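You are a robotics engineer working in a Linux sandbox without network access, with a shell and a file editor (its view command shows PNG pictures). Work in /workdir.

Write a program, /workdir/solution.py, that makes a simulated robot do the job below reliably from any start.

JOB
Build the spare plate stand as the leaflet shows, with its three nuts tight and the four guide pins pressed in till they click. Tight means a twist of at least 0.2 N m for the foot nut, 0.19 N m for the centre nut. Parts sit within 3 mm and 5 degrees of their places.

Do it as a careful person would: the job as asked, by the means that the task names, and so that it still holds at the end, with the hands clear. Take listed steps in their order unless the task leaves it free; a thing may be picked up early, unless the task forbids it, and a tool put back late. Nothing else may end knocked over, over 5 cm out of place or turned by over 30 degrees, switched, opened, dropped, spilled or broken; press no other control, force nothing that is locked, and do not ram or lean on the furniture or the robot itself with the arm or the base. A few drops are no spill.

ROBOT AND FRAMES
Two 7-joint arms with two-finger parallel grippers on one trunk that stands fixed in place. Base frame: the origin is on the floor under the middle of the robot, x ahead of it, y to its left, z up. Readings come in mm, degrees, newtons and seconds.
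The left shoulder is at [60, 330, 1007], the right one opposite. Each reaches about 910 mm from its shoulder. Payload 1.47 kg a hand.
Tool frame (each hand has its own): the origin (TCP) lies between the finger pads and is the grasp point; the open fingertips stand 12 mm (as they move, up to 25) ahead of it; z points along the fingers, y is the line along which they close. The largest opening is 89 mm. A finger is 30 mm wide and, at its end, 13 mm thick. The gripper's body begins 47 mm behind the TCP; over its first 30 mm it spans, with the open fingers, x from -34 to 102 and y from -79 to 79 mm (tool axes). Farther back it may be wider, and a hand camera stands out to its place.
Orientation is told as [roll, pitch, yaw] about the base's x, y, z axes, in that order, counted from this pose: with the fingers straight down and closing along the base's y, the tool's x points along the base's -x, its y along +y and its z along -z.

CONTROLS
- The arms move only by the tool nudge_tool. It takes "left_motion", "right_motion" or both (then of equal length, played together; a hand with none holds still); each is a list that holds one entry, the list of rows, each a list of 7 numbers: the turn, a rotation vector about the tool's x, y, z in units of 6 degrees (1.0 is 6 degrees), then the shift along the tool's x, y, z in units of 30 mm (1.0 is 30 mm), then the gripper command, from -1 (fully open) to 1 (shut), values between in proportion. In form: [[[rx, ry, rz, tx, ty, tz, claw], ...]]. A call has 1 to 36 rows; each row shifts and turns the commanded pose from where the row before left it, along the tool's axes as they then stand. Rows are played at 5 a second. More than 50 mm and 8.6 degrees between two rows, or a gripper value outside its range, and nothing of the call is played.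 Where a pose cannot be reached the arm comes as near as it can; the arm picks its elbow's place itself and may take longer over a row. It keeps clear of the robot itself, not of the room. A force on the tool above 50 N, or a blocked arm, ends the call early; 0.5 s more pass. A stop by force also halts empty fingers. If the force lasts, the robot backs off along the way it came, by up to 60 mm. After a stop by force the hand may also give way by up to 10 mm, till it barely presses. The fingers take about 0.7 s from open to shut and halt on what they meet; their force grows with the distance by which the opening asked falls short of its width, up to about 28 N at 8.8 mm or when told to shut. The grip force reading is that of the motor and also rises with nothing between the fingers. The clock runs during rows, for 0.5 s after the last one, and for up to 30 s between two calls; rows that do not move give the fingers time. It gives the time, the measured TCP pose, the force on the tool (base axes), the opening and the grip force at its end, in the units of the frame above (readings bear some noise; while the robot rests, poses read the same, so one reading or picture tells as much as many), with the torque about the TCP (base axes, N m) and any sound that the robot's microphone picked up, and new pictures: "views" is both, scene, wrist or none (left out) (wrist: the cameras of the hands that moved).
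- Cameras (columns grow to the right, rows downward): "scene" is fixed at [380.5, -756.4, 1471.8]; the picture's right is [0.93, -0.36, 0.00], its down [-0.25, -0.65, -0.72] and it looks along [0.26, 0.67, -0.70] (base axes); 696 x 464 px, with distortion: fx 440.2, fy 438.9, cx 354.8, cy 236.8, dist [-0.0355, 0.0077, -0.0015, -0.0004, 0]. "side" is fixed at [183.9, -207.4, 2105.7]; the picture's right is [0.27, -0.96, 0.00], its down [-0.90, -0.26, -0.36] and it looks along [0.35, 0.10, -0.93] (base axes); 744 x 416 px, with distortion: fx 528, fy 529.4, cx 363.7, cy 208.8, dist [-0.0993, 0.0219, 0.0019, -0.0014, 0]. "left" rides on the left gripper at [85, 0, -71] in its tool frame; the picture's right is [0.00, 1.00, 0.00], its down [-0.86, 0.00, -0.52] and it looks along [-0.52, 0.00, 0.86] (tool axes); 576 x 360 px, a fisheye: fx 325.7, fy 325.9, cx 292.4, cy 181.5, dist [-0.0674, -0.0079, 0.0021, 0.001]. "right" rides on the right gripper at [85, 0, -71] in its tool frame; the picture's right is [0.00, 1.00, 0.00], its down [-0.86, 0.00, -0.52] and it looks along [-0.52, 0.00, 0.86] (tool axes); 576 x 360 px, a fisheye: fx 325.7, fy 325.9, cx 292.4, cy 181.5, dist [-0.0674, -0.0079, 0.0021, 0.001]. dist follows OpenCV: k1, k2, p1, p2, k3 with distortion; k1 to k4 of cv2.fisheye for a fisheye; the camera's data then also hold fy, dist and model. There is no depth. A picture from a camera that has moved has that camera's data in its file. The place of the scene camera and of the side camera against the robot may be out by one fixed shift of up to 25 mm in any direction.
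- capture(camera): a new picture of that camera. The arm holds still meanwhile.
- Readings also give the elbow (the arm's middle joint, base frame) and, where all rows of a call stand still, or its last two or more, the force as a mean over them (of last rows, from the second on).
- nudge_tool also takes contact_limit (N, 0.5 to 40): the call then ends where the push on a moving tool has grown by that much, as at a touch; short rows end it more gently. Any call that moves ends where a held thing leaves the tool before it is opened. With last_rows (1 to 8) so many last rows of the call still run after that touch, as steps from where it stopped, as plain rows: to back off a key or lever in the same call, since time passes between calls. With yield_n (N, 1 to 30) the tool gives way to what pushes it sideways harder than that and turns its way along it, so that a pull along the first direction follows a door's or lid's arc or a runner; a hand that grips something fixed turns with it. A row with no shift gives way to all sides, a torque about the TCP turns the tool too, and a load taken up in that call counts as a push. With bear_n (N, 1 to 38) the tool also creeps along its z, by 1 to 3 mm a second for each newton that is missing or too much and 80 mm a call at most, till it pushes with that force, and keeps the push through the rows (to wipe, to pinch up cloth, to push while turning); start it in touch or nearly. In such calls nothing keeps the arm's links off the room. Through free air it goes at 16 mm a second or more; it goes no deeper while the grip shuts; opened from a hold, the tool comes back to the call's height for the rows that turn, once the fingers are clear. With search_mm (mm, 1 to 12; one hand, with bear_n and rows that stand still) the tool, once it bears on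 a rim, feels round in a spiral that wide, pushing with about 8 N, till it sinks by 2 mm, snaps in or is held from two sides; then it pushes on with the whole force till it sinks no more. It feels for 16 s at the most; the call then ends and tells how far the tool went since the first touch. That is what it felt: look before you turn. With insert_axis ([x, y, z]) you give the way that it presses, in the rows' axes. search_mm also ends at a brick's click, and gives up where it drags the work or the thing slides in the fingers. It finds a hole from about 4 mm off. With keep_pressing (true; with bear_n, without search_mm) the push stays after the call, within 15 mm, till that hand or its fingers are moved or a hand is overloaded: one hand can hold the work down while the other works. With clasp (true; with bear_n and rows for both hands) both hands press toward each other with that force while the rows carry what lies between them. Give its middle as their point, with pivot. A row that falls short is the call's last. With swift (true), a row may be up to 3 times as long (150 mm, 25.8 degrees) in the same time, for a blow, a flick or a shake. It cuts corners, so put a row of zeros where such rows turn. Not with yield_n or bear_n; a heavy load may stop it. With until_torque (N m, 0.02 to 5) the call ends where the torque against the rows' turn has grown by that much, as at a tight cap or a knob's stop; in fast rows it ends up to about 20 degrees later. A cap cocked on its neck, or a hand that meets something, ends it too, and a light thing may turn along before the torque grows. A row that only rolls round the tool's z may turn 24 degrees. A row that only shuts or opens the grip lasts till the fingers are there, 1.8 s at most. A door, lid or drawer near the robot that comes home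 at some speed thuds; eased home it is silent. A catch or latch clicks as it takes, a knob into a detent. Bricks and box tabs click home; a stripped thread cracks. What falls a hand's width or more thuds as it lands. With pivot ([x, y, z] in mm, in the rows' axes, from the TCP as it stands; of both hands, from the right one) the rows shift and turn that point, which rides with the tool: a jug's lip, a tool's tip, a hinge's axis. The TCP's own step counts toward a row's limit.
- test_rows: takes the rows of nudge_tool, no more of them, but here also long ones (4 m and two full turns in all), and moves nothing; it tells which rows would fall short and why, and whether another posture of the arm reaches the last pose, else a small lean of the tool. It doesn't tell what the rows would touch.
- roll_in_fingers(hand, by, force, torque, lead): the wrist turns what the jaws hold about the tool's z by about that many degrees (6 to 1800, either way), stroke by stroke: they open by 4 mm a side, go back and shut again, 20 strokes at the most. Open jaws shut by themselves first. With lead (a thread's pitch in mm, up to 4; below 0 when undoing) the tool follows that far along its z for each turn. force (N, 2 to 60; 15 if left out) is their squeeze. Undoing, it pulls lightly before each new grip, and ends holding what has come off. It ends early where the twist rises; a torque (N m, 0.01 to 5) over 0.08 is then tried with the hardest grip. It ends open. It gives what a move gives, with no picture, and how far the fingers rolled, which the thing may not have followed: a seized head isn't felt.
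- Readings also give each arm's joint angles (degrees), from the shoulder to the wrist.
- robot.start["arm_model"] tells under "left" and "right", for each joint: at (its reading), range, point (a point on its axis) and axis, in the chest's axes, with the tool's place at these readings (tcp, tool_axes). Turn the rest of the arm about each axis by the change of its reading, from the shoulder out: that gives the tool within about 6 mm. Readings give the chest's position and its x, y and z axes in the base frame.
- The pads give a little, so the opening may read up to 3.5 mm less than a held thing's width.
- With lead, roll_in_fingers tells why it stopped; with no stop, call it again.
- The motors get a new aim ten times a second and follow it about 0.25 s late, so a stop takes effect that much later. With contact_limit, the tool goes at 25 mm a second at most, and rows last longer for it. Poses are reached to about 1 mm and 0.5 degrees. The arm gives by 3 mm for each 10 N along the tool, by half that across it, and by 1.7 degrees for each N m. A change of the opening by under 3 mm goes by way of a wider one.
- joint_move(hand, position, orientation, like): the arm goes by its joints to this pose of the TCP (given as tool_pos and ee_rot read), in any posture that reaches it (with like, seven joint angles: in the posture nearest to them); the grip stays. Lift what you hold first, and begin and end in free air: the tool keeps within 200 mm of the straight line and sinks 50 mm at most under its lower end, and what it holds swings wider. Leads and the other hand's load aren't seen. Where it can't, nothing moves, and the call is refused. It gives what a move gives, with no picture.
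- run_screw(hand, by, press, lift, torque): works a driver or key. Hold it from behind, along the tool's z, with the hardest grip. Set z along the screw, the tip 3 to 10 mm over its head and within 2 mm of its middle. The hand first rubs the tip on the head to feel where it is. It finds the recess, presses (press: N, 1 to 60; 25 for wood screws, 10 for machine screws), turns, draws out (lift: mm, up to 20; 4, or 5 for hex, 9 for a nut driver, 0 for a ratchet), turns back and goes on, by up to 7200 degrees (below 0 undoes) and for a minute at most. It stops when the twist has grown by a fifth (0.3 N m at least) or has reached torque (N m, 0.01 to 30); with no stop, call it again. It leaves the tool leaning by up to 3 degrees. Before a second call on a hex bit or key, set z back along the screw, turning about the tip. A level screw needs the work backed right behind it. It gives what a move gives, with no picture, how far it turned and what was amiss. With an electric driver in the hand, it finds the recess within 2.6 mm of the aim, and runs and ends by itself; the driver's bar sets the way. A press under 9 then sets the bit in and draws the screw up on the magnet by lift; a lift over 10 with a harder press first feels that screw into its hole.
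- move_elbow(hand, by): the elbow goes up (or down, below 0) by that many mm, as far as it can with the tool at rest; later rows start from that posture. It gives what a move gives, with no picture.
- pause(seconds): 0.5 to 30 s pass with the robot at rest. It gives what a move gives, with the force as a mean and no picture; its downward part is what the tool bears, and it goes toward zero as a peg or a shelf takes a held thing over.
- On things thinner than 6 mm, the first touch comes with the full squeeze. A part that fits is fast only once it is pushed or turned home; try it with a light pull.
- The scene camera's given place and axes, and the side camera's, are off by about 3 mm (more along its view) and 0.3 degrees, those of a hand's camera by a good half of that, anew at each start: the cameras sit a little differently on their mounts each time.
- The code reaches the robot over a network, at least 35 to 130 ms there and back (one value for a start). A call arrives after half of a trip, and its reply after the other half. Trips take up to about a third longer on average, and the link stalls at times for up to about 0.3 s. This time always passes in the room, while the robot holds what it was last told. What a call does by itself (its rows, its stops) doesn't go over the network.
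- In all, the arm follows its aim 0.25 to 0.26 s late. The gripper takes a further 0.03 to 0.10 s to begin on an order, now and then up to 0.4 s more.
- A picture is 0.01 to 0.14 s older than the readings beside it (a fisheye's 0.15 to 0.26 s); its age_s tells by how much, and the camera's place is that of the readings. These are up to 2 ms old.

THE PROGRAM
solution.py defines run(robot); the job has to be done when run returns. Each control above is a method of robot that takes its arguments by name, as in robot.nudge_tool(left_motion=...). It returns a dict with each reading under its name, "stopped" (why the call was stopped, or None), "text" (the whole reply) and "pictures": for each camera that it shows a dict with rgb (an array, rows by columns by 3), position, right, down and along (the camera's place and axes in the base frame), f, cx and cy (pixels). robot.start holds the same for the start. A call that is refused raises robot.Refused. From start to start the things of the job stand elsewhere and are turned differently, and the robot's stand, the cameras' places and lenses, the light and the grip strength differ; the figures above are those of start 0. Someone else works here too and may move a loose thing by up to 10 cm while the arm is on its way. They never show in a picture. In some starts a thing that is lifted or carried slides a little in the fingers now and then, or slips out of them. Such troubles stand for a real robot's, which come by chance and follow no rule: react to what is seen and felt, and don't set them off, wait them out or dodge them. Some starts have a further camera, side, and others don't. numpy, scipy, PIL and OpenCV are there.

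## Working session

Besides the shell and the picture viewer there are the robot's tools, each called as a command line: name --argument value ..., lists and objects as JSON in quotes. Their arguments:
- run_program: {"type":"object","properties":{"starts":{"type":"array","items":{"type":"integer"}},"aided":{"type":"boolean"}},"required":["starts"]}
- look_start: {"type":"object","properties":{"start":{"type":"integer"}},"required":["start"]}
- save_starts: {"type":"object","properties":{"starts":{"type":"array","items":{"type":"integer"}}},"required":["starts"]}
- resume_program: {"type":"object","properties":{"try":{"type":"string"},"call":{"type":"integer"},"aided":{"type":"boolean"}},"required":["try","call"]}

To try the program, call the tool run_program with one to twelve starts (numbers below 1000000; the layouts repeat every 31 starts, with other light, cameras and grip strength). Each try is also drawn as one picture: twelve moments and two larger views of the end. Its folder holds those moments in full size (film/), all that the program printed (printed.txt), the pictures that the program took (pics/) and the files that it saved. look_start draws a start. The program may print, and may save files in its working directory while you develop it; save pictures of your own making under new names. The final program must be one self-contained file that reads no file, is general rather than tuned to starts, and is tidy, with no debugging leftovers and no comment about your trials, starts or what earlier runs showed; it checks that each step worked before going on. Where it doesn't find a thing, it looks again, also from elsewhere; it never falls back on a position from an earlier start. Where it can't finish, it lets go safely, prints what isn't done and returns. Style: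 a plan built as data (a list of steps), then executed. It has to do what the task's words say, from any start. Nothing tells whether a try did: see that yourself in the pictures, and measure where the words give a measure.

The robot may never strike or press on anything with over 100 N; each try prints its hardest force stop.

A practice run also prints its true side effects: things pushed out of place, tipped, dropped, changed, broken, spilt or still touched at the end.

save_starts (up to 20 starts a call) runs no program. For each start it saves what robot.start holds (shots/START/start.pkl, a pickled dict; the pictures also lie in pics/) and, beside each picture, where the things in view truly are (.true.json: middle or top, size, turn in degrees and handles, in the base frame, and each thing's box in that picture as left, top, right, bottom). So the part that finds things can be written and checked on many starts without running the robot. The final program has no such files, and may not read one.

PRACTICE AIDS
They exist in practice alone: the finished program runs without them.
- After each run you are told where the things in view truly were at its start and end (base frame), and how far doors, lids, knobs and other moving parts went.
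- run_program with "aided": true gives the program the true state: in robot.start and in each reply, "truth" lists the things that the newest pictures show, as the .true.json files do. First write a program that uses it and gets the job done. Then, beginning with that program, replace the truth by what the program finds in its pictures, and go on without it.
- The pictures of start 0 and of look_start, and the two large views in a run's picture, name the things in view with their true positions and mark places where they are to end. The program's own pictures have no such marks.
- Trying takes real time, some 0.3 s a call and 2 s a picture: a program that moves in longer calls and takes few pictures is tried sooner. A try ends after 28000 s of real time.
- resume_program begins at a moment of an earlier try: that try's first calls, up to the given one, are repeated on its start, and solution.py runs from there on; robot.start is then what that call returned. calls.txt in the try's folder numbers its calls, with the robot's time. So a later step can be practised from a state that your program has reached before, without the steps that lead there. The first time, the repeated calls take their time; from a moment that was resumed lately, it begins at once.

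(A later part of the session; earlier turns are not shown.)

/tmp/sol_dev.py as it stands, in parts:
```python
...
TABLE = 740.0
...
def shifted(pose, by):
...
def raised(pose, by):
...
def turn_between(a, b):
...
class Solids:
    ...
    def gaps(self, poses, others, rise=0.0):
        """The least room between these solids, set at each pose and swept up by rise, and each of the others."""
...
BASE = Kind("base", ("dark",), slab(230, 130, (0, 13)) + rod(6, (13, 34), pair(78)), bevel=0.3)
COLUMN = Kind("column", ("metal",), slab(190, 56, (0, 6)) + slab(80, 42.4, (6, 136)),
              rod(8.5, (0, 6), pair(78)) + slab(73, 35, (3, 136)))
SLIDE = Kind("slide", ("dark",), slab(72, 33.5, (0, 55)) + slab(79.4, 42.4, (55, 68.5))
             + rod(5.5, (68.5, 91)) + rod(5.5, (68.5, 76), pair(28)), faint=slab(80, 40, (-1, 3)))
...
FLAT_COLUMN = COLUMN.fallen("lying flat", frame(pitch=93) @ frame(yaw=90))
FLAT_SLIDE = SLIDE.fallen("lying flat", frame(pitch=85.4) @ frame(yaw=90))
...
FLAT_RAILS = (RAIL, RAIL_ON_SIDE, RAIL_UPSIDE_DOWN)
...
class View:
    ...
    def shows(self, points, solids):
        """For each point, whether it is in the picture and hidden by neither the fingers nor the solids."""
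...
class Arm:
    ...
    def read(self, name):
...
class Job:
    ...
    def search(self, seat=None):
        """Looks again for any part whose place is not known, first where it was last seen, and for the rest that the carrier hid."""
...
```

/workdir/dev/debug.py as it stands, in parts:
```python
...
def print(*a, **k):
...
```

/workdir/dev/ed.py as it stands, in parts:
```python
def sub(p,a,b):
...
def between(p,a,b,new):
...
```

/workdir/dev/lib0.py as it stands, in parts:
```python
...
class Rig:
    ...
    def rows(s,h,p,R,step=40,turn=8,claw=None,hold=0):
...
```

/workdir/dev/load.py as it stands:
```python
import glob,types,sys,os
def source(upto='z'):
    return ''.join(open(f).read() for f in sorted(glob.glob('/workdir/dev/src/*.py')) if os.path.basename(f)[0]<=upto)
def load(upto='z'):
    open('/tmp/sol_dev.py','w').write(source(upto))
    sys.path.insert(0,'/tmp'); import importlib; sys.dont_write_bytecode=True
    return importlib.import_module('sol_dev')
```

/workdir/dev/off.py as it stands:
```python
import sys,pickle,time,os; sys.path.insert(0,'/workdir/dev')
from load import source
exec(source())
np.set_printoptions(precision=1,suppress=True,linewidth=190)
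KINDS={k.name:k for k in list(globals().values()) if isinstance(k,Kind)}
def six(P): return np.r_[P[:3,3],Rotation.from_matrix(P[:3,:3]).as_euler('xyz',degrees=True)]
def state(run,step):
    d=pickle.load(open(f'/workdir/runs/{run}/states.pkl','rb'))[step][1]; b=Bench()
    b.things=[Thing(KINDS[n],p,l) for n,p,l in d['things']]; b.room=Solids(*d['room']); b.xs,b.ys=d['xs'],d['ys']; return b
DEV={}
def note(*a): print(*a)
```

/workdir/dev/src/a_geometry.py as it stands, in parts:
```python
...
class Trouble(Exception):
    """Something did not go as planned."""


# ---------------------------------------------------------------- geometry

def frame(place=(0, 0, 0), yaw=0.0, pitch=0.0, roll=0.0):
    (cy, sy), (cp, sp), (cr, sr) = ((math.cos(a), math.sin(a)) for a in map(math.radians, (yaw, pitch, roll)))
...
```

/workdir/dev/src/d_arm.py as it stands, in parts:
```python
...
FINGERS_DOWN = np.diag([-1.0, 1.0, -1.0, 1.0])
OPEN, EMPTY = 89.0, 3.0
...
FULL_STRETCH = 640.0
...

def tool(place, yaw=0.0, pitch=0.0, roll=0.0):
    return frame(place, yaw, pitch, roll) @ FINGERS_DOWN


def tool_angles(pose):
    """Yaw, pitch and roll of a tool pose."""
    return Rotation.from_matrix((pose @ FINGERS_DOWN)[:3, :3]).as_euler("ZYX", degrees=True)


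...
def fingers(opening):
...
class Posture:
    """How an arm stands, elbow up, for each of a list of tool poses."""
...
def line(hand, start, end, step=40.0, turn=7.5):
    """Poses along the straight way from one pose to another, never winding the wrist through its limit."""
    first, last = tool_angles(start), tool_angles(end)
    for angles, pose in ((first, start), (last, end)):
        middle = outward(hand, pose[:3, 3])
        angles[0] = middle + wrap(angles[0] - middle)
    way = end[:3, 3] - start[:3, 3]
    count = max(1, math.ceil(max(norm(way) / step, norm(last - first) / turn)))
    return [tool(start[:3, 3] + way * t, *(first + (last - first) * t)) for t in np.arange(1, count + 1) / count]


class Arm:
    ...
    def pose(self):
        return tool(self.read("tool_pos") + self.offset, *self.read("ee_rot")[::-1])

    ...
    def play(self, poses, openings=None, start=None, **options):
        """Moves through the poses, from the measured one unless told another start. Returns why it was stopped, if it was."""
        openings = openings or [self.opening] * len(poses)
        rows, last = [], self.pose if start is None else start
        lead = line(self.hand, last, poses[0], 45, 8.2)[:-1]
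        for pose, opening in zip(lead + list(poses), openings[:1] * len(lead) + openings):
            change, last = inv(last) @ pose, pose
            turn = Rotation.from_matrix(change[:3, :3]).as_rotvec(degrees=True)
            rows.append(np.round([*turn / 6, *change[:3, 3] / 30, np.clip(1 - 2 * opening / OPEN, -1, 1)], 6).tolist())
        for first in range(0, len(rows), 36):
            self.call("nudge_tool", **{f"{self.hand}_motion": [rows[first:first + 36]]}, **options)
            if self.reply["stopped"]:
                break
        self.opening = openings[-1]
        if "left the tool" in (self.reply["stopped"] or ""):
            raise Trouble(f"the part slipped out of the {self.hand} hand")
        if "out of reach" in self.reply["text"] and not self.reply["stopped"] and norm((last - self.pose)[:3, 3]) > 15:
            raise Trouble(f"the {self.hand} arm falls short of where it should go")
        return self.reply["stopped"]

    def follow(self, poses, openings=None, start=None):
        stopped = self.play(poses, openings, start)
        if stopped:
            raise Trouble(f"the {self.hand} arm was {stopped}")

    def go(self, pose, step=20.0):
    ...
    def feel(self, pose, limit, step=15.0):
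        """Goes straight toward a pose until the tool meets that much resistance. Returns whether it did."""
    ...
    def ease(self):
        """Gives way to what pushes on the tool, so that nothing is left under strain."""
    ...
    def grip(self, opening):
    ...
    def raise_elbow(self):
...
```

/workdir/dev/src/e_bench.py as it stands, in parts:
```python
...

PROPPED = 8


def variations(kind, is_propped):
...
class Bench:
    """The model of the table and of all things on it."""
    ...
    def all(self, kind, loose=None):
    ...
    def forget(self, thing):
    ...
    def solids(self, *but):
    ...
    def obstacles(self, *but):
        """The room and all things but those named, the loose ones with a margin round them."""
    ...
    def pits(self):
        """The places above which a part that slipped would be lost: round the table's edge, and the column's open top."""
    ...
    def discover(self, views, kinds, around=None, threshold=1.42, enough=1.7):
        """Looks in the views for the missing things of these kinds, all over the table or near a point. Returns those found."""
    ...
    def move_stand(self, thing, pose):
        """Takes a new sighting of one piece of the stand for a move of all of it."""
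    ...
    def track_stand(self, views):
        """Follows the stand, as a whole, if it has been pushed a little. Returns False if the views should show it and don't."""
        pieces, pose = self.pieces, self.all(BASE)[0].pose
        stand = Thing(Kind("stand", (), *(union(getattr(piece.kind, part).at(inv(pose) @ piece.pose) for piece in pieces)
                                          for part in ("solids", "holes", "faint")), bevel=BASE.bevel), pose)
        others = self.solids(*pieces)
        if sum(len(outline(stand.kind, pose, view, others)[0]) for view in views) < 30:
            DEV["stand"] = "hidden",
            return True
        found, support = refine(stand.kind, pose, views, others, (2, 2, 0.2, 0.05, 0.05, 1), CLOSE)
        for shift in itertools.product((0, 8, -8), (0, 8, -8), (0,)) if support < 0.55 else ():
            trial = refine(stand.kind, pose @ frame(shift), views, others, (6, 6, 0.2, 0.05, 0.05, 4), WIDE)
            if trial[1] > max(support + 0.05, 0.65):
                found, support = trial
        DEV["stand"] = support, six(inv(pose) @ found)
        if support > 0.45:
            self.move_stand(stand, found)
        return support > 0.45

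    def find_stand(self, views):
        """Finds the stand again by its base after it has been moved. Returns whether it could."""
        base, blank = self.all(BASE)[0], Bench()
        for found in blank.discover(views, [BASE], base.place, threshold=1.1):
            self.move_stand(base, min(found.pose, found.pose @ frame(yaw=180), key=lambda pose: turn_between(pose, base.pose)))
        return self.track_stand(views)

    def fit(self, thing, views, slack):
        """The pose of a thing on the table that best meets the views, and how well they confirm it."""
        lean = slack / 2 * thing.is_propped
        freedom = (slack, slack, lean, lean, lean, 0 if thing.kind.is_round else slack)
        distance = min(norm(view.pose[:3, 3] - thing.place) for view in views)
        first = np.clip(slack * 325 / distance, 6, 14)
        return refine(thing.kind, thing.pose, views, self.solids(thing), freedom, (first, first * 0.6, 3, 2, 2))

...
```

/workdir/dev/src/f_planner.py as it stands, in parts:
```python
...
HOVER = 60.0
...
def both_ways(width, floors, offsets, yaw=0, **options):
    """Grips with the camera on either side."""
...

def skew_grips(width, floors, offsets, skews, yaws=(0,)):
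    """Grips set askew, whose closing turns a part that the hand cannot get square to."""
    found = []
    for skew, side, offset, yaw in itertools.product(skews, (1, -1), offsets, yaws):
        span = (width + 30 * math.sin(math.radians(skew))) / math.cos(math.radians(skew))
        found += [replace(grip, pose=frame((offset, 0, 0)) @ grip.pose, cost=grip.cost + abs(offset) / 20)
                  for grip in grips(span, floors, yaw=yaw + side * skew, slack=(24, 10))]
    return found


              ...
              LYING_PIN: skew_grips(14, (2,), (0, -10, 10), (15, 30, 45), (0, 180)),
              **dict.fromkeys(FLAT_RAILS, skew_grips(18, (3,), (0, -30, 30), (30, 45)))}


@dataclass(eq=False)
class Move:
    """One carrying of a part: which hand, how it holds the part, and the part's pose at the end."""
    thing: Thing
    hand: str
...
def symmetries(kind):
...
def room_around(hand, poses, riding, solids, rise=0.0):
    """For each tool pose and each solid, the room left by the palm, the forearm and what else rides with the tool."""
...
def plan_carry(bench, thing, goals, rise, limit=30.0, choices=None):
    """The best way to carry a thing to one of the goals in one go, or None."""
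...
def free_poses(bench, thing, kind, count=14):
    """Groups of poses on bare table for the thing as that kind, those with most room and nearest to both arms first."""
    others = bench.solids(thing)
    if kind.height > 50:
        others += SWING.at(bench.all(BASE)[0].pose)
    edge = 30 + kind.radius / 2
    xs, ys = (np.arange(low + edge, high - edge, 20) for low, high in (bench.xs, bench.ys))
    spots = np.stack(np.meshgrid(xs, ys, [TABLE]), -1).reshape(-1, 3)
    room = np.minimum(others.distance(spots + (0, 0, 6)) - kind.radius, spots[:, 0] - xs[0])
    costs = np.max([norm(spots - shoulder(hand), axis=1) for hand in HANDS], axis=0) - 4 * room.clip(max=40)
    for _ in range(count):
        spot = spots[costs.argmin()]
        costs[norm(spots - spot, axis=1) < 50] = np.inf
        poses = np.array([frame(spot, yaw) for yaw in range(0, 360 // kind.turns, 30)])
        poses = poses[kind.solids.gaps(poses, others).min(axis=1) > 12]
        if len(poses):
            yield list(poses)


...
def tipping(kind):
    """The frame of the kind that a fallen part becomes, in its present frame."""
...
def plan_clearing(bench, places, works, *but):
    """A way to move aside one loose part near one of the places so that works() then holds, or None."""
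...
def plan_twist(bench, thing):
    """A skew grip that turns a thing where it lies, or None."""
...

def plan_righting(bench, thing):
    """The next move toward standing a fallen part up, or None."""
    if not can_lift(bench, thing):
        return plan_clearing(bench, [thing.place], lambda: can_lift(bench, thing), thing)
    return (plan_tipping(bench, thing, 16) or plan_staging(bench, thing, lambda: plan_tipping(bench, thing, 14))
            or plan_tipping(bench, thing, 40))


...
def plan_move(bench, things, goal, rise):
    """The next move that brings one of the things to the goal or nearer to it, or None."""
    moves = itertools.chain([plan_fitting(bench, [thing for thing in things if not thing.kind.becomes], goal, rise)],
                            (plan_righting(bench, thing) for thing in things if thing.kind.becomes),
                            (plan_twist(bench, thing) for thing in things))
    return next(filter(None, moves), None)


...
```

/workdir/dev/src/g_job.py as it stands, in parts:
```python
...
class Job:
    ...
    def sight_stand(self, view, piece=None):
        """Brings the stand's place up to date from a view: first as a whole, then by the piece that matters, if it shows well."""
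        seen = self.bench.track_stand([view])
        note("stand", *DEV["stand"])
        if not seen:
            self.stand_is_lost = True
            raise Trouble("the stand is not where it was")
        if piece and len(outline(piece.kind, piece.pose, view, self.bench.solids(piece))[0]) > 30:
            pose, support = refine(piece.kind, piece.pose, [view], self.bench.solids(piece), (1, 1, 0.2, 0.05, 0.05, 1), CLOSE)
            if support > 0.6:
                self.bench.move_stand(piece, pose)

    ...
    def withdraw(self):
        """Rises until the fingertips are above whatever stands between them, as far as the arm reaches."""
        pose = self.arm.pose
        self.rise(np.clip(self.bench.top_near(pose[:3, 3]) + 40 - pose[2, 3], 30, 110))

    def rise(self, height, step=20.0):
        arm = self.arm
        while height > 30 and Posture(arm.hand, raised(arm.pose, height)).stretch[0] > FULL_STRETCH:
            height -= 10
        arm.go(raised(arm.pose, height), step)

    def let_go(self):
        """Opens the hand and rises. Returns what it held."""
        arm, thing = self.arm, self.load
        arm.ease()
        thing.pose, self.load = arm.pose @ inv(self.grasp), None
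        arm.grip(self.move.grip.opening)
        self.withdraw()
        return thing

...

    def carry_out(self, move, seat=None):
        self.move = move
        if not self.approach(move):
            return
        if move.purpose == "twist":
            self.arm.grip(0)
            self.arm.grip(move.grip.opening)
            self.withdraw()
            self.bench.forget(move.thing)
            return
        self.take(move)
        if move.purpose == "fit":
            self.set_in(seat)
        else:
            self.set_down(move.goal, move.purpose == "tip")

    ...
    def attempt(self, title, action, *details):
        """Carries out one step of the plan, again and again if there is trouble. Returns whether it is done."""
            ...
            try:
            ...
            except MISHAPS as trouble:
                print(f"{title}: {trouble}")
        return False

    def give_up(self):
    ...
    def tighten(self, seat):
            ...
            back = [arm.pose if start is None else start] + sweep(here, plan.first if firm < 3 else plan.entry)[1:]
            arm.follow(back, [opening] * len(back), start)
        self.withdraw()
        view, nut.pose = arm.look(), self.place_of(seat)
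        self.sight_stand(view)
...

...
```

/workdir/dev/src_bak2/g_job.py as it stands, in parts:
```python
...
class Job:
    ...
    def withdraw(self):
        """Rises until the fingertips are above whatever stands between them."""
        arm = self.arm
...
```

```bash
cd /workdir; cat > dev/drops.py <<'E'
import glob,re,sys
for d in sorted(glob.glob('/workdir/runs/0[2-9]*')):
    try: L=open(d+'/trace.txt').read().split('\n')
    except: continue
    ok=any('The stand is built' in l for l in L); nd=any(l.startswith('Not done') for l in L)
    if not (ok or nd) or not any('STEP 0' in l for l in L): continue
    out=[]
    for i,l in enumerate(L):
        if 'held thing left' in l and re.match(r'\d+ ',l):
            t=float(l.split()[1]); m=re.search(r'nudge (\w)(\d+) (\{.*?\})? ?\[([^\]]*)\]',l); row=re.search(r'row (\d+)',l).group(1)
            tk=next((x for x in L[i::-1] if ' take ' in x),''); mm=re.search(r'\[\d+ (\d+)\] fit \w+ take ([a-z ]+) \[\s*([-\d.]+)\s+([-\d.]+)',tk)
            pl=next((x for x in L[i::-1] if '] plan ' in x),''); 
            nxt=next((x for x in L[i:] if 'discover' in x and '->' in x and '[' in x.split('->')[1] and mm and mm.group(2).split()[0] in x.split('->')[1]),'')
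            if mm: out.append(f"   {mm.group(2):16s} from {float(mm.group(3)):.0f},{float(mm.group(4)):.0f} dt {t-float(mm.group(1)):.0f} row {row}/{m.group(2)} {m.group(3) or ''} at [{m.group(4)}] -> {nxt.split('->')[1].split('cpu')[0] if nxt else ''}")
    print(d.split('/')[-1],'OK' if ok else 'FAIL'); 
    for o in out: print(o[:170])
E
python dev/drops.py | awk '/^0/{h=$0;next}{print substr(h,1,20) $0}' | cut -c1-175; python dev/drops.py | grep -c OK;  python dev/drops.py | grep FAIL | tr '\n' ' '
```

```text
024_start3 OK   rail             from 562,377 dt 6 row 17/18  at [649.3, 113.4, 998.9] ->  rail [616. 187. 749.   3.   6. 113.] 
024_start4 FAIL   guide pin        from 716,-514 dt 6 row 17/17  at [687.6, -117.5, 975.2] ->  guide pin lying down [ 686. -212.  740.    0.    0.  100.] 
024_start5 OK   centre nut       from 711,241 dt 3 row 7/12  at [710.4, 238.4, 964.7] ->  centre nut [712. 240. 740.   0.   0.   0.] 
026_start13 FAIL   slide            from 676,48 dt 4 row 10/14  at [610.5, 37.1, 1023.1] -> 
028_start18 OK   carrier          from 542,-180 dt 4 row 7/15  at [530.8, -163.5, 979.4] ->  carrier [ 543. -180.  752.    0.    0.  109.] 
030_start62 OK   column           from 800,83 dt 4 row 7/9  at [678.5, -5.7, 922.8] ->  column [801.  75. 740.   0.   0.  48.] 
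030_start62 OK   rail             from 692,253 dt 4 row 12/30  at [669.2, 205.3, 997.5] ->  rail [697. 251. 740.   0.   0.  89.] 
030_start62 OK   guide pin        from 682,-344 dt 4 row 14/17  at [656.1, -147.7, 1006.9] ->  guide pin lying down [ 658. -277.  740.    0.    0. -166.] 
030_start62 OK   guide pin lying down from 657,-278 dt 16 row 3/4 {'contact_limit': 4} at [514.1, 104.0, 777.8] ->  guide pin lying down [548.  68. 740.   0.   0. -46.] 
030_start63 OK   centre nut       from 688,7 dt 6 row 11/19  at [663.8, 18.7, 977.6] ->  centre nut [635.  73. 740.   0.   0.   0.] 
031_start78 OK   slide            from 716,26 dt 4 row 9/17  at [685.6, -5.5, 1026.9] ->  slide [717.  25. 740.   0.   0. 169.] 
031_start78 OK   carrier          from 558,-340 dt 5 row 13/31  at [562.2, -290.3, 1004.1] ->  carrier [ 559. -276.  749.   -0.   -7.  148.] 
031_start88 OK   slide on its edge from 563,201 dt 15 row 1/1  at [789.0, -27.9, 846.8] ->  slide [822. -76. 740.   0.   0. 116.] 
031_start88 OK   rail             from 621,258 dt 5 row 12/18  at [597.0, 150.4, 1001.8] ->  rail [622. 261. 740.   0.   0. 111.] 
031_start90 OK   foot nut         from 562,287 dt 8 row 15/20  at [614.6, -17.1, 867.2] ->  foot nut on its edge [615. 108. 740.   0.   0. -39.] 
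031_start90 OK   foot nut         from 645,52 dt 8 row 11/20  at [589.1, -28.6, 826.4] ->  foot nut [630.   9. 740.   0.   0.   0.] 
032_start55 OK   rail             from 552,382 dt 4 row 8/19  at [570.5, 354.4, 998.1] ->  rail [601. 338. 740.   0.   0. 158.] 
032_start55 OK   rail upside down from 604,200 dt 7 row 13/23  at [565.4, 127.8, 941.0] ->  rail [579. 164. 740.   0.   0.  73.] 
032_start55 OK   rail upside down from 606,199 dt 4 row 7/24  at [605.7, 241.6, 948.2] ->  rail [606. 203. 740.   0.   0.  86.] 
032_start69 OK   rail             from 546,297 dt 4 row 11/16  at [550.9, 154.5, 1000.5] ->  rail [700. 187. 740.   0.   0.  67.] 
032_start69 OK   guide pin        from 487,-479 dt 5 row 12/16  at [499.8, -278.0, 971.3] ->  guide pin lying down [ 485. -381.  740.    0.    0.  103.] 
032_start77 OK   foot nut         from 772,-76 dt 6 row 10/15  at [631.1, 76.6, 867.7] ->  foot nut on its edge [761.  -9. 740.   0.   0.   3.] 
032_start77 OK   foot nut         from 752,269 dt 2 row 2/10  at [754.4, 270.6, 814.6] ->  foot nut [752. 268. 740.   0.   0.   0.] 
032_start77 OK   foot nut on its edge from 714,-6 dt 8 row 17/27  at [642.1, 109.8, 819.2] ->  foot nut [687. 100. 740.   0.   0.   0.] 
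032_start77 OK   guide pin        from 689,-380 dt 4 row 12/18  at [663.0, -248.0, 1005.9] ->  guide pin [ 689. -380.  740.    0.    0.    0.] 
032_start77 OK   guide pin        from 660,-535 dt 5 row 16/17  at [553.3, -232.2, 972.8] ->  guide pin lying down [ 574. -265.  740.    0.    0.  -72.] 
032_start95 FAIL   foot nut         from 806,200 dt 15 row 1/1  at [630.3, -6.0, 828.8] ->  foot nut [609. -56. 740.   0.   0.   0.] 
032_start95 FAIL   rail             from 695,462 dt 4 row 11/19  at [662.2, 369.0, 1000.7] ->  rail [695. 461. 740.   0.   0. 101.] 
032_start95 FAIL   rail             from 555,501 dt 7 row 24/33  at [625.2, 229.0, 1089.6] ->  rail on its side [627. 306. 740.   0.   0.  28.] 
032_start96 OK   carrier          from 620,-215 dt 4 row 8/14  at [620.0, -192.8, 1006.0] ->  carrier [ 620. -219.  752.    0.    0.   92.] 
033_start102 FAIL   carrier          from 420,-215 dt 5 row 13/14  at [424.5, -41.5, 1005.7] ->  carrier [ 656. -405.  740.    0.    0.   26.] 
033_start103 OK   rail             from 712,249 dt 4 row 9/18  at [720.3, 204.5, 1001.8] ->  rail [712. 253. 740.   0.   0. 153.] 
033_start106 OK   foot nut         from 735,102 dt 13 row 31/33  at [530.2, -56.7, 934.3] ->  foot nut [571. -47. 754.   1.   4.  -0.] 
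033_start106 OK   rail             from 612,234 dt 6 row 19/29  at [556.8, 124.8, 1000.2] ->  rail on its side [518. 182. 740.   0.   0. 118.] 
033_start106 OK   guide pin        from 634,-357 dt 7 row 27/34  at [524.3, -134.3, 971.8] ->  guide pin lying down [ 540. -171.  740.    0.    0.  117.] 
033_start95 FAIL   column           from 777,385 dt 4 row 8/28  at [756.5, 340.2, 970.3] ->  column lying flat [871. 368. 740.   0.   0. -11.] 
033_start99 FAIL   slide            from 519,278 dt 4 row 9/13  at [624.5, 198.5, 864.6] ->  slide [552. 254. 740.   0.   0. 102.] 
033_start99 FAIL   rail             from 601,303 dt 3 row 7/14  at [600.2, 333.1, 986.1] ->  rail [538. 342. 740.   0.   0.  71.] 
55
024_start12 FAIL 024_start13 FAIL 024_start4 FAIL 026_start13 FAIL 026_start4 FAIL 028_start13 FAIL 032_start94 FAIL 032_start95 FAIL 033_start102 FAIL 033_start95 FAIL 033_start99 FAIL 
```

```bash
cd /workdir; cp -r dev/src dev/src_bak9; cat dev/ed.py; cat dev/x7.py; cat > /tmp/e1.py <<'E'
exec(open('dev/ed.py').read())
sub('a_geometry.py','''    """Something did not go as planned."""
''','''    """Something did not go as planned."""


class Bump(Trouble):
    """An arm ran into something."""
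''')
sub('d_arm.py','''def tool(place, yaw=0.0, pitch=0.0, roll=0.0):
    return frame(place, yaw, pitch, roll) @ FINGERS_DOWN
''','''def tool(place, yaw=0.0, pitch=0.0, roll=0.0):
    """The tool's pose with its line of closing turned by yaw and tilted by roll, and its fingers leaning about that line by pitch."""
    return frame(place, yaw, roll=roll) @ frame(pitch=pitch) @ FINGERS_DOWN
''')
sub('d_arm.py','''.as_euler("ZYX", degrees=True)''','''.as_euler("ZXY", degrees=True)[[0, 2, 1]]''')
sub('d_arm.py','''        return tool(self.read("tool_pos") + self.offset, *self.read("ee_rot")[::-1])''','''        return frame(self.read("tool_pos") + self.offset, *self.read("ee_rot")[::-1]) @ FINGERS_DOWN''')
between('d_arm.py','''        lead = line(self.hand, last, poses[0], 45, 8.2)[:-1]''','''        for first in range(0, len(rows), 36):''','''        for goal, opening in zip(poses, openings):
            for pose in line(self.hand, last, goal, 45, 8.0):
                change, last = inv(last) @ pose, pose
                turn = Rotation.from_matrix(change[:3, :3]).as_rotvec(degrees=True)
                rows.append(np.round([*turn / 6, *change[:3, 3] / 30, np.clip(1 - 2 * opening / OPEN, -1, 1)], 6).tolist())
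''')
sub('d_arm.py','''raise Trouble(f"the {self.hand} arm was {stopped}")''','''raise Bump(f"the {self.hand} arm was {stopped}")''')
E
python /tmp/e1.py; grep -n "def play" -A22 dev/src/d_arm.py
```

```text
def sub(p,a,b):
    s=open('/workdir/dev/src/'+p).read(); assert s.count(a)==1,(p,a,s.count(a)); open('/workdir/dev/src/'+p,'w').write(s.replace(a,b))
def between(p,a,b,new):
    s=open('/workdir/dev/src/'+p).read(); i=s.index(a); j=s.index(b,i) if b else len(s); open('/workdir/dev/src/'+p,'w').write(s[:i]+new+s[j:])

# dev: drop parts on purpose to test recovery
import random
DROPS = {'column': 1, 'foot nut': 2, 'slide': 1, 'carrier': 1, 'centre nut': 1, 'rail': 2, 'guide pin': 2}
_travel = Job.travel
def travel(self, pose, opening=0.0):
    name = self.load and self.load.kind.name
    if DROPS.get(name) and self.move.purpose == 'fit' and sys._getframe(1).f_code.co_name == 'set_in' and (name, id(DEV.get('seat'))) not in DEV.setdefault('dropped', set()):
        DROPS[name] -= 1; DEV['dropped'].add((name, id(DEV.get('seat'))))
        arm = self.arm; riding = fingers(arm.width) + self.load.kind.solids.at(inv(self.grasp))
        path = route(arm.hand, arm.pose, pose, riding, self.bench.obstacles(self.load), self.bench.pits())
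        rnd = random.Random(round(float(arm.pose[:3, 3].sum()) * 10)); k = rnd.randint(1, max(1, min(11, len(path) - 4)))
        path = path[:k + 3]; wide = arm.width + 5
        arm.play(path, [0] * k + [wide] * (len(path) - k)); arm.opening = 0
        print('   injected drop', name, 'row', k, arm.pose[:3, 3].round())
        raise Trouble('the part slipped out (injected)')
    _travel(self, pose, opening)
Job.travel = travel
_fit = Job.set_in
def set_in(self, seat):
    DEV['seat'] = seat
    _fit(self, seat)
Job.set_in = set_in
_attempt = Job.attempt
def attempt(self, title, *a):
    ok = _attempt(self, title, *a)
    if not ok and not any(w in title for w in ('column', 'slide', 'carrier', 'find')):
        print('   FAILED', title)
        try: self.recover()
        except Trouble: pass
        return True
    return ok
Job.attempt = attempt
160:    def play(self, poses, openings=None, start=None, **options):
161-        """Moves through the poses, from the measured one unless told another start. Returns why it was stopped, if it was."""
162-        openings = openings or [self.opening] * len(poses)
163-        rows, last = [], self.pose if start is None else start
164-        for goal, opening in zip(poses, openings):
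165-            for pose in line(self.hand, last, goal, 45, 8.0):
166-                change, last = inv(last) @ pose, pose
167-                turn = Rotation.from_matrix(change[:3, :3]).as_rotvec(degrees=True)
168-                rows.append(np.round([*turn / 6, *change[:3, 3] / 30, np.clip(1 - 2 * opening / OPEN, -1, 1)], 6).tolist())
169-        for first in range(0, len(rows), 36):
170-            self.call("nudge_tool", **{f"{self.hand}_motion": [rows[first:first + 36]]}, **options)
171-            if self.reply["stopped"]:
172-                break
173-        self.opening = openings[-1]
174-        if "left the tool" in (self.reply["stopped"] or ""):
175-            raise Trouble(f"the part slipped out of the {self.hand} hand")
176-        if "out of reach" in self.reply["text"] and not self.reply["stopped"] and norm((last - self.pose)[:3, 3]) > 15:
177-            raise Trouble(f"the {self.hand} arm falls short of where it should go")
178-        return self.reply["stopped"]
179-
180-    def follow(self, poses, openings=None, start=None):
181-        stopped = self.play(poses, openings, start)
182-        if stopped:
```

```bash
cd /workdir; cat > /tmp/e2.py <<'E'
exec(open('dev/ed.py').read())
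sub('d_arm.py','''    way = end[:3, 3] - start[:3, 3]
    count = max(1, math.ceil(max(norm(way) / step, norm(last - first) / turn)))
''','''    way, turning = end[:3, 3] - start[:3, 3], norm(last - first) * (1 + max(abs(first[2]), abs(last[2])) / 120)
    count = max(1, math.ceil(max(norm(way) / step, turning / turn)))
''')
sub('d_arm.py','line(self.hand, last, goal, 45, 8.0)','line(self.hand, last, goal, 45, 8.3)')
between('g_job.py','''    def rise(self, height, step=20.0):''','''    def let_go(self):''','''    def rise(self, height, step=20.0):
        """Goes straight up by that much, or as far as the arm reaches and nothing overhangs the hand."""
        arm, rises = self.arm, np.linspace(0, height, 12)
        poses = np.array([raised(arm.pose, by) for by in rises])
        room = room_around(arm.hand, poses, fingers(arm.width), self.bench.obstacles(self.load))
        is_free = (room > np.minimum(room[0] - 2, 3)).all(axis=1) & ((Posture(arm.hand, poses).stretch <= FULL_STRETCH) | (rises <= 30))
        arm.go(poses[np.cumprod(is_free).sum() - 1], step)

''')
sub('g_job.py','''        """Rises until the fingertips are above whatever stands between them, as far as the arm reaches."""''','''        """Rises until the fingertips are above whatever stands between them."""''')
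sub('g_job.py','''                print(f"{title}: {trouble}")
        return False''','''                print(f"{title}: {trouble}")
                self.stand_is_lost |= isinstance(trouble, Bump)
        return False''')
sub('g_job.py','''            arm.follow(back, [opening] * len(back), start)
''','''            arm.follow(back, [opening] * len(back), start)
            arm.raise_elbow()
''')
# stand finding
sub('e_bench.py','''Returns False if the views should show it and don't."""''','''Returns how well they confirm it, if they should show it."""''')
sub('e_bench.py','''            DEV["stand"] = "hidden",
            return True
''','''            DEV["stand"] = "hidden",
            return 1.0
''')
sub('e_bench.py','''        if support > 0.45:
            self.move_stand(stand, found)
        return support > 0.45
''','''        if support > STAND_SUPPORT:
            self.move_stand(stand, found)
        return support
''')
between('e_bench.py','''    def find_stand(self, views):''','''    def fit(self, thing, views, slack):''','''    def find_stand(self, views):
        """Finds the stand again, where it was or wherever its base shows. Returns whether it could."""
        base, support = self.all(BASE)[0], self.track_stand(views)
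        for found in Bench().discover(views, [BASE], base.place, threshold=1.1):
            before = base.pose
            self.move_stand(base, min(found.pose, found.pose @ frame(yaw=180), key=lambda pose: turn_between(pose, before)))
            if self.track_stand(views) < support - 0.05:
                self.move_stand(base, before)
        return self.track_stand(views) > STAND_SUPPORT

''')
sub('e_bench.py','PROPPED = 8\n','PROPPED = 8\nSTAND_SUPPORT = 0.45\n')
sub('g_job.py','''        seen = self.bench.track_stand([view])
        note("stand", *DEV["stand"])
        if not seen:''','''        support = self.bench.track_stand([view])
        note("stand", *DEV["stand"])
        if support <= STAND_SUPPORT:''')
sub('f_planner.py','edge = 30 + kind.radius / 2','edge = 30 + max(kind.radius, kind.height) / 2')
# dragging
sub('f_planner.py','''def skew_grips(width''','''def moved(choices, by):
    return [replace(grip, pose=shifted(grip.pose, by)) for grip in choices]


def skew_grips(width''')
sub('f_planner.py','''              **dict.fromkeys(FLAT_RAILS, skew_grips(18, (3,), (0, -30, 30), (30, 45)))}
''','''              **dict.fromkeys(FLAT_RAILS, skew_grips(18, (3,), (0, -30, 30), (30, 45)))}
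# Grips too far from a heavy part's middle to lift it by.
DRAG_GRIPS = {FLAT_COLUMN: (both_ways(80, (16, 28), (5, 25, 45), slack=(9,))
                            + moved(both_ways(6, (25, 40), (70, -70), yaw=90, slack=(16,)), (-65, 0, 0))),
              FLAT_SLIDE: (both_ways(80, (16, 28), (16,), slack=(9,)) + both_ways(72, (8, 22), (-24, -40), slack=(12,))
                           + moved(both_ways(76, (8, 16), (28, -28, 40, -40), yaw=90, slack=(13,)), (-7, 0, 0)))}
''')
sub('f_planner.py','''def plan_righting(bench, thing):''','''def plan_drag(bench, thing):
    """A way to drag a thing over bare table to where it is easier to get at, or None."""
    others, goals = bench.solids(thing) + bench.pits(), []
    for angle, distance in itertools.product(range(90, 271, 30), (40, 80, 120)) if thing.kind in DRAG_GRIPS else ():
        way = np.array([shifted(thing.pose, by * frame(yaw=angle)[:3, 0]) for by in range(10, distance + 1, 10)])
        if thing.kind.solids.gaps(way, others).min() > 2:
            goals.append(way[-1])
    move = goals and plan_carry(bench, thing, goals, HOVER, 50, DRAG_GRIPS[thing.kind])
    return move and replace(move, purpose="drag")


def plan_righting(bench, thing):''')
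sub('f_planner.py','''(plan_twist(bench, thing) for thing in things))''','''(plan_twist(bench, thing) or plan_drag(bench, thing) for thing in things))''')
sub('g_job.py','''        if move.purpose == "twist":
            self.arm.grip(0)
            self.arm.grip(move.grip.opening)
            self.withdraw()
            self.bench.forget(move.thing)
            return
''','''        if move.purpose in ("twist", "drag"):
            self.shift(move)
            return
''')
sub('g_job.py','''    def carry_out(self, move, seat=None):''','''    def shift(self, move):
        """Shuts the hand on a part and turns or drags it without lifting it. It then has to be looked for again."""
        arm = self.arm
        arm.grip(0)
        if move.purpose == "drag":
            start = arm.pose
            arm.feel(shifted(start, move.goal[:3, 3] - move.thing.place + (0, 0, 2)), 20)
            move.thing.pose = shifted(move.thing.pose, (arm.pose - start)[:3, 3])
            arm.ease()
        arm.grip(move.grip.opening)
        self.withdraw()
        self.bench.forget(move.thing)

    def carry_out(self, move, seat=None):''')
E
python /tmp/e2.py; python dev/mk.py quiet; cat > dev/t2.py <<'E'
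exec(open('/workdir/dev/off.py').read())
print(FLAT_COLUMN.posture.round(2), FLAT_SLIDE.posture.round(2))
for k in (FLAT_COLUMN,FLAT_SLIDE):
    for s in k.solids: print(s.poses[0,:3,3], s.halves)
b=state('033_start95',2); t=b.all(COLUMN)[0]
goal=b.all(BASE)[0].pose@frame((0,0,13))
def play(b,t,goal):
    for i in range(6):
        t0=time.time(); m=plan_move(b,[t],goal,41)
        print(t.kind.name,m and (m.thing.kind.name,m.purpose,m.hand,round(m.cost,1),tool_angles(t.pose@m.held),m.grip.width,six(m.goal)),'%.0fs'%(time.time()-t0),flush=True)
        if not m or m.purpose=='fit': break
        g=m.goal; u=m.thing
        if m.purpose=='tip':
            g=max(g@symmetries(u.kind)@tipping(u.kind),key=lambda p:p[2,2]); u.kind,g[2,3]=u.kind.becomes,TABLE
        u.pose=g
for pose in [frame((871,368,740),y) for y in (-11,45,90,135,180)]:
    b=state('033_start95',2); t=b.all(COLUMN)[0]
    t.kind,t.pose=FLAT_COLUMN,pose; print('--',six(pose)); play(b,t,goal)
E
OMP_NUM_THREADS=1 timeout 500 python dev/t2.py
```

```text
[[ -0.    0.1   1.  -67.7]
 [  1.    0.    0.    0. ]
 [ -0.    1.   -0.1  28.3]
 [  0.    0.    0.    1. ]] [[  0.   -0.1   1.  -44.8]
 [  1.    0.    0.    0. ]
 [ -0.    1.    0.1  16.7]
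 [  0.    0.    0.    1. ]]
[-64.7   0.   28.1] [[95. 28.  3.]]
[ 3.2  0.  24.6] [[40.  21.2 65. ]]
[-17.4   0.   18.9] [[36.  16.8 27.5]]
[16.8  0.  21.7] [[39.7 21.2  6.8]]
[34.7  0.  23.1] [[ 2.8  2.8 11.2]]
[27.2 28.  22.5] [[2.8 2.8 3.8]]
[ 27.2 -28.   22.5] [[2.8 2.8 3.8]]
-- [871. 368. 740.   0.   0. -11.]
column lying flat ('column lying flat', 'drag', 'left', np.float64(3.0), array([169.,  32.,   0.]), 80, array([836.4, 388. , 740. ,   0. ,   0. , -11. ])) 3s
column lying flat ('column lying flat', 'drag', 'left', np.float64(1.9), array([169.,  25.,   0.]), 80, array([816.4, 353.4, 740. ,   0. ,   0. , -11. ])) 2s
column lying flat ('column lying flat', 'drag', 'left', np.float64(1.4), array([169.,  18.,   0.]), 80, array([776.4, 284.1, 740. ,   0. ,   0. , -11. ])) 2s
column lying flat ('column lying flat', 'drag', 'left', np.float64(0.9), array([169.,  10.,   0.]), 80, array([736.4, 284.1, 740. ,   0. ,   0. , -11. ])) 2s
column lying flat ('column lying flat', 'tip', 'left', np.float64(3.6), array([169.,   0.,   0.]), 80, array([ 832.4,  341.4,  809.1,  180. ,  -87. , -120. ])) 1s
column ('column', 'fit', 'left', np.float64(1.4), array([150.,  25.,   0.]), 42, array([629.6,  75.5, 753. ,   0. ,   0. ,  89.9])) 0s
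-- [871. 368. 740.   0.   0.  45.]
column lying flat ('column lying flat', 'drag', 'left', np.float64(2.4), array([135.,  10.,   0.]), 6, array([831. , 298.7, 740. ,   0. ,   0. ,  45. ])) 1s
column lying flat ('column lying flat', 'drag', 'left', np.float64(2.0), array([135.,   0.,   0.]), 6, array([811. , 333.4, 740. ,   0. ,   0. ,  45. ])) 2s
column lying flat ('column lying flat', 'drag', 'left', np.float64(2.0), array([135.,   0.,   0.]), 6, array([791., 368., 740.,   0.,   0.,  45.])) 2s
column lying flat ('column lying flat', 'drag', 'left', np.float64(1.5), array([-135.,   18.,    0.]), 80, array([771. , 402.6, 740. ,   0. ,   0. ,  45. ])) 2s
column lying flat ('column lying flat', 'drag', 'left', np.float64(1.2), array([-135.,   10.,    0.]), 80, array([771. , 362.6, 740. ,   0. ,   0. ,  45. ])) 2s
column lying flat ('column lying flat', 'drag', 'left', np.float64(1.2), array([-135.,   10.,    0.]), 80, array([771. , 402.6, 740. ,   0. ,   0. ,  45. ])) 2s
-- [871. 368. 740.   0.   0.  90.]
column lying flat ('column lying flat', 'drag', 'left', np.float64(2.3), array([180.,  18.,   0.]), 6, array([871., 408., 740.,   0.,   0.,  90.])) 0s
column lying flat ('column lying flat', 'drag', 'left', np.float64(2.3), array([180.,  18.,   0.]), 6, array([871., 368., 740.,   0.,   0.,  90.])) 0s
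column lying flat ('column lying flat', 'drag', 'left', np.float64(2.3), array([180.,  18.,   0.]), 6, array([871., 408., 740.,   0.,   0.,  90.])) 0s
column lying flat ('column lying flat', 'drag', 'left', np.float64(2.3), array([180.,  18.,   0.]), 6, array([871., 368., 740.,   0.,   0.,  90.])) 0s
column lying flat ('column lying flat', 'drag', 'left', np.float64(2.3), array([180.,  18.,   0.]), 6, array([871., 408., 740.,   0.,   0.,  90.])) 0s
column lying flat ('column lying flat', 'drag', 'left', np.float64(2.3), array([180.,  18.,   0.]), 6, array([871., 368., 740.,   0.,   0.,  90.])) 0s
-- [871. 368. 740.   0.   0. 135.]
column lying flat ('column lying flat', 'tip', 'left', np.float64(5.0), array([135.,  39.,   0.]), 80, array([881.4, 347.6, 809.1, 180. , -87. , 150. ])) 1s
column ('column', 'fit', 'left', np.float64(6.2), array([150.,  32.,   0.]), 80, array([629.6,  75.5, 753. ,   0. ,   0. ,  89.9])) 1s
-- [871. 368. 740.   0.   0. 180.]
column lying flat ('column lying flat', 'tip', 'left', np.float64(4.2), array([180.,  32.,   0.]), 80, array([ 881.4,  347.6,  809.1, -180. ,  -87. ,  150. ])) 1s
column ('column', 'fit', 'left', np.float64(6.2), array([150.,  32.,   0.]), 80, array([629.6,  75.5, 753. ,   0. ,   0. ,  89.9])) 1s
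```

```bash
cd /workdir; cat > /tmp/e3.py <<'E'
exec(open('dev/ed.py').read())
between('f_planner.py','''def plan_drag(bench, thing):''','''def plan_righting(bench, thing):''','''def plan_drag(bench, thing):
    """A way to drag a thing over bare table toward the robot, as far as can be, or None."""
    others = bench.solids(thing) + bench.pits()
    for distance, angle in itertools.product((140, 100, 70, 40), (180, 160, 200, 135, 225)):
        way = np.array([shifted(thing.pose, by * frame(yaw=angle)[:3, 0]) for by in range(10, distance + 1, 10)])
        if thing.kind.solids.gaps(way, others).min() > 2 and (move := plan_carry(bench, thing, way[-1:], HOVER, 50, DRAG_GRIPS[thing.kind])):
            return replace(move, purpose="drag")
    return None


def plan_shifting(bench, thing):
    """A move that turns or drags a thing which cannot be lifted as it lies, or that clears the way for this, or None."""
    if thing.kind not in DRAG_GRIPS:
        return plan_twist(bench, thing)
    return plan_drag(bench, thing) or plan_clearing(bench, [thing.place], lambda: plan_drag(bench, thing), thing)


''')
sub('f_planner.py','''(plan_twist(bench, thing) or plan_drag(bench, thing) for thing in things))''','''(plan_shifting(bench, thing) for thing in things))''')
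E
python /tmp/e3.py; cat >> dev/t2.py <<'E'
for pose in [frame((880,250,740),y) for y in (0,45,90,135,180)]:
    b=state('033_start95',8); t=b.all(SLIDE)[0]; goal=b.all(COLUMN)[0].pose@frame((0,0,81))
    t.kind,t.pose=FLAT_SLIDE,pose; print('--',six(pose)); play(b,t,goal)
E
sed -i "s/b=state('033_start95',8)/b=state('032_start95',8)/; s/for y in (-11,45,90,135,180)/for y in (-11,45,90,-60)/" dev/t2.py; OMP_NUM_THREADS=1 timeout 560 python dev/t2.py | sed 's/np.float64//; s/array//g'
```

```text
[[ -0.    0.1   1.  -67.7]
 [  1.    0.    0.    0. ]
 [ -0.    1.   -0.1  28.3]
 [  0.    0.    0.    1. ]] [[  0.   -0.1   1.  -44.8]
 [  1.    0.    0.    0. ]
 [ -0.    1.    0.1  16.7]
 [  0.    0.    0.    1. ]]
[-64.7   0.   28.1] [[95. 28.  3.]]
[ 3.2  0.  24.6] [[40.  21.2 65. ]]
[-17.4   0.   18.9] [[36.  16.8 27.5]]
[16.8  0.  21.7] [[39.7 21.2  6.8]]
[34.7  0.  23.1] [[ 2.8  2.8 11.2]]
[27.2 28.  22.5] [[2.8 2.8 3.8]]
[ 27.2 -28.   22.5] [[2.8 2.8 3.8]]
-- [871. 368. 740.   0.   0. -11.]
column lying flat ('column lying flat', 'drag', 'left', (3.1), ([169.,  32.,   0.]), 80, ([777. , 333.8, 740. ,   0. ,   0. , -11. ])) 2s
column lying flat ('rail', 'stage', 'left', (2.4), ([-11.,  18.,   0.]), 18, ([782.8, 102.8, 740. ,   0. ,   0. , 150. ])) 3s
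column lying flat ('column lying flat', 'stage', 'left', (1.0), ([169.,  10.,   0.]), 80, ([710.8, 450.8, 740. ,   0. ,   0. , -30. ])) 3s
column lying flat ('column lying flat', 'tip', 'left', (2.9), ([150., -10.,   0.]), 80, ([ 832.4,  441.4,  809.1,  180. ,  -87. , -120. ])) 1s
column ('column', 'fit', 'left', (1.6), ([150.,  25.,   0.]), 42, ([629.6,  75.5, 753. ,   0. ,   0. ,  89.9])) 0s
-- [871. 368. 740.   0.   0.  45.]
column lying flat ('column lying flat', 'drag', 'left', (3.0), ([135.,  10.,   0.]), 6, ([771., 368., 740.,   0.,   0.,  45.])) 1s
column lying flat ('rail', 'stage', 'left', (2.4), ([-135.,   18.,    0.]), 18, ([782.8, 102.8, 740. ,   0. ,   0. , -30. ])) 3s
column lying flat ('column lying flat', 'stage', 'left', (1.1), ([-135.,   10.,    0.]), 80, ([710.8, 450.8, 740. ,   0. ,   0. , -30. ])) 3s
column lying flat ('column lying flat', 'tip', 'left', (2.9), ([150., -10.,   0.]), 80, ([ 832.4,  441.4,  809.1,  180. ,  -87. , -120. ])) 1s
column ('column', 'fit', 'left', (1.6), ([150.,  25.,   0.]), 42, ([629.6,  75.5, 753. ,   0. ,   0. ,  89.9])) 0s
-- [871. 368. 740.   0.   0.  90.]
column lying flat ('column lying flat', 'drag', 'left', (2.3), ([180.,  18.,   0.]), 6, ([771., 368., 740.,   0.,   0.,  90.])) 0s
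column lying flat ('rail', 'stage', 'left', (2.4), ([-90.,  18.,  -0.]), 18, ([782.8, 102.8, 740. ,   0. ,   0. , -30. ])) 3s
column lying flat ('column lying flat', 'stage', 'left', (1.9), ([90.,  0.,  0.]), 80, ([710.8, 450.8, 740. ,   0. ,   0. , 180. ])) 2s
column lying flat ('column lying flat', 'tip', 'left', (4.4), ([180.,  32.,   0.]), 80, ([ 881.4,  347.6,  809.1, -180. ,  -87. ,  150. ])) 1s
column ('column', 'stage', 'left', (6.1), ([150.,  32.,   0.]), 80, ([760., 440., 740.,   0.,   0.,  60.])) 1s
column ('column', 'fit', 'left', (0.8), ([-120.,   10.,    0.]), 42, ([629.6,  75.5, 753. ,   0. ,   0. , -90.1])) 0s
-- [871. 368. 740.   0.   0. -60.]
column lying flat ('column lying flat', 'drag', 'left', (2.1), ([-150.,   10.,    0.]), 6, ([777. , 333.8, 740. ,   0. ,   0. , -60. ])) 0s
column lying flat ('rail', 'stage', 'left', (2.4), ([120.,  18.,   0.]), 18, ([782.8, 102.8, 740. ,   0. ,   0. , -30. ])) 3s
column lying flat ('column lying flat', 'stage', 'left', (1.5), ([120.,  10.,   0.]), 80, ([710.8, 450.8, 740. ,   0. ,   0. , -30. ])) 3s
column lying flat ('column lying flat', 'tip', 'left', (2.9), ([150., -10.,   0.]), 80, ([ 832.4,  441.4,  809.1,  180. ,  -87. , -120. ])) 1s
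column ('column', 'fit', 'left', (1.6), ([150.,  25.,   0.]), 42, ([629.6,  75.5, 753. ,   0. ,   0. ,  89.9])) 0s
-- [880. 250. 740.   0.   0.   0.]
slide lying flat ('slide lying flat', 'stage', 'left', (4.6), ([180.,  39.,   0.]), 80, ([601.3, 301.3, 740. ,   0. ,   0. ,  30. ])) 2s
slide lying flat ('slide lying flat', 'tip', 'left', (3.2), ([-150.,  -18.,    0.]), 80, ([787.6, 100. , 783.3,   0. , -85.4, -60. ])) 1s
slide ('slide', 'fit', 'left', (2.5), ([-150.,   18.,    0.]), 43, ([628.6,  74.3, 834. ,   0. ,   0. , -89.5])) 0s
-- [880. 250. 740.   0.   0.  45.]
slide lying flat ('slide lying flat', 'drag', 'left', (3.6), ([135.,  32.,   0.]), 76, ([740., 250., 740.,   0.,   0.,  45.])) 0s
slide lying flat ('slide lying flat', 'tip', 'left', (3.4), ([-135.,    0.,    0.]), 80, ([847.6, 100. , 783.3,   0. , -85.4, -60. ])) 1s
slide ('slide', 'fit', 'left', (4.7), ([-150.,   39.,    0.]), 43, ([628.6,  74.3, 834. ,   0. ,   0. , -89.5])) 0s
-- [880. 250. 740.   0.   0.  90.]
slide lying flat ('slide lying flat', 'drag', 'left', (2.4), ([180.,  25.,   0.]), 76, ([740., 250., 740.,   0.,   0.,  90.])) 0s
slide lying flat ('slide lying flat', 'tip', 'left', (3.4), ([-90., -18.,   0.]), 80, ([787.6, 100. , 783.3,   0. , -85.4, -60. ])) 1s
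slide ('slide', 'fit', 'left', (2.5), ([-150.,   18.,    0.]), 43, ([628.6,  74.3, 834. ,   0. ,   0. , -89.5])) 0s
-- [880. 250. 740.   0.   0. 135.]
slide lying flat ('slide lying flat', 'tip', 'left', (4.6), ([135.,  39.,   0.]), 80, ([787.6, 100. , 783.3,   0. , -85.4, -60. ])) 1s
slide ('slide', 'fit', 'left', (2.5), ([-150.,   18.,    0.]), 43, ([628.6,  74.3, 834. ,   0. ,   0. , -89.5])) 0s
-- [880. 250. 740.   0.   0. 180.]
slide lying flat ('slide lying flat', 'tip', 'left', (3.1), ([180.,  32.,   0.]), 80, ([787.6, 100. , 783.3,   0. , -85.4, -60. ])) 1s
slide ('slide', 'fit', 'left', (2.5), ([-150.,   18.,    0.]), 43, ([628.6,  74.3, 834. ,   0. ,   0. , -89.5])) 0s
```

```bash
cd /workdir; python dev/mk.py from=033_start95:end first=2 last=3 call=66
```

```text
resume 033_start95 call 66
```

resume_program --try "033_start95" --call 66 --aided true

```text
start 95: the program ran to its end; ended at 210 s after 37 calls; force stops 0; side effects: none; picture: runs/034_start95/film.png
truly, at the start (base frame, mm): stand column middle [775.0, 385.0, 808.0], turned 82.0 degrees; stand slide middle [612.0, 322.0, 785.0], turned 55.0 degrees; nest carrier middle [557.0, -149.0, 760.0], turned -90.0 degrees; nest rail middle [555.0, 502.0, 748.0], turned -123.0 degrees; nest rail middle [694.0, 463.0, 748.0], turned -82.0 degrees; foot nut middle [637.0, 240.0, 748.0], turned -89.0 degrees; foot nut middle [806.0, 199.0, 748.0], turned -106.0 degrees; centre nut middle [533.0, 120.0, 746.0], turned 67.0 degrees; guide pin middle [725.0, -211.0, 759.0], turned -171.0 degrees; guide pin middle [729.0, -403.0, 759.0], turned -52.0 degrees; guide pin middle [692.0, -230.0, 759.0], turned -114.0 degrees; guide pin middle [679.0, -109.0, 759.0], turned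 175.0 degrees; wooden rest middle [590.0, -159.0, 746.0], turned -72.0 degrees; stand base middle [630.0, 75.0, 757.0], turned -90.0 degrees
truly, at the end (base frame, mm): stand column middle [631.0, 75.0, 821.0], turned -90.0 degrees; stand slide middle [612.0, 322.0, 785.0], turned 55.0 degrees; nest carrier middle [557.0, -149.0, 760.0], turned -90.0 degrees; nest rail middle [555.0, 502.0, 748.0], turned -123.0 degrees; nest rail middle [694.0, 463.0, 748.0], turned -82.0 degrees; foot nut middle [637.0, 240.0, 748.0], turned -89.0 degrees; foot nut middle [806.0, 199.0, 748.0], turned -106.0 degrees; centre nut middle [533.0, 120.0, 746.0], turned 67.0 degrees; guide pin middle [725.0, -211.0, 759.0], turned -171.0 degrees; guide pin middle [729.0, -403.0, 759.0], turned -52.0 degrees; guide pin middle [692.0, -230.0, 759.0], turned -114.0 degrees; guide pin middle [679.0, -109.0, 759.0], turned 175.0 degrees; stand base middle [630.0, 75.0, 757.0], turned -90.0 degrees; wooden rest middle [590.0, -159.0, 746.0], turned -72.0 degrees; leaflet middle [871.0, -190.0, 873.0], turned -92.0 degrees; parts holder middle [630.0, -330.0, 748.0], turned -90.0 degrees
STEP 2 call 66 t 0 real 0 set the column on the base
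The stand is built.
END call 103 t 210 real 88 cpu 30
```

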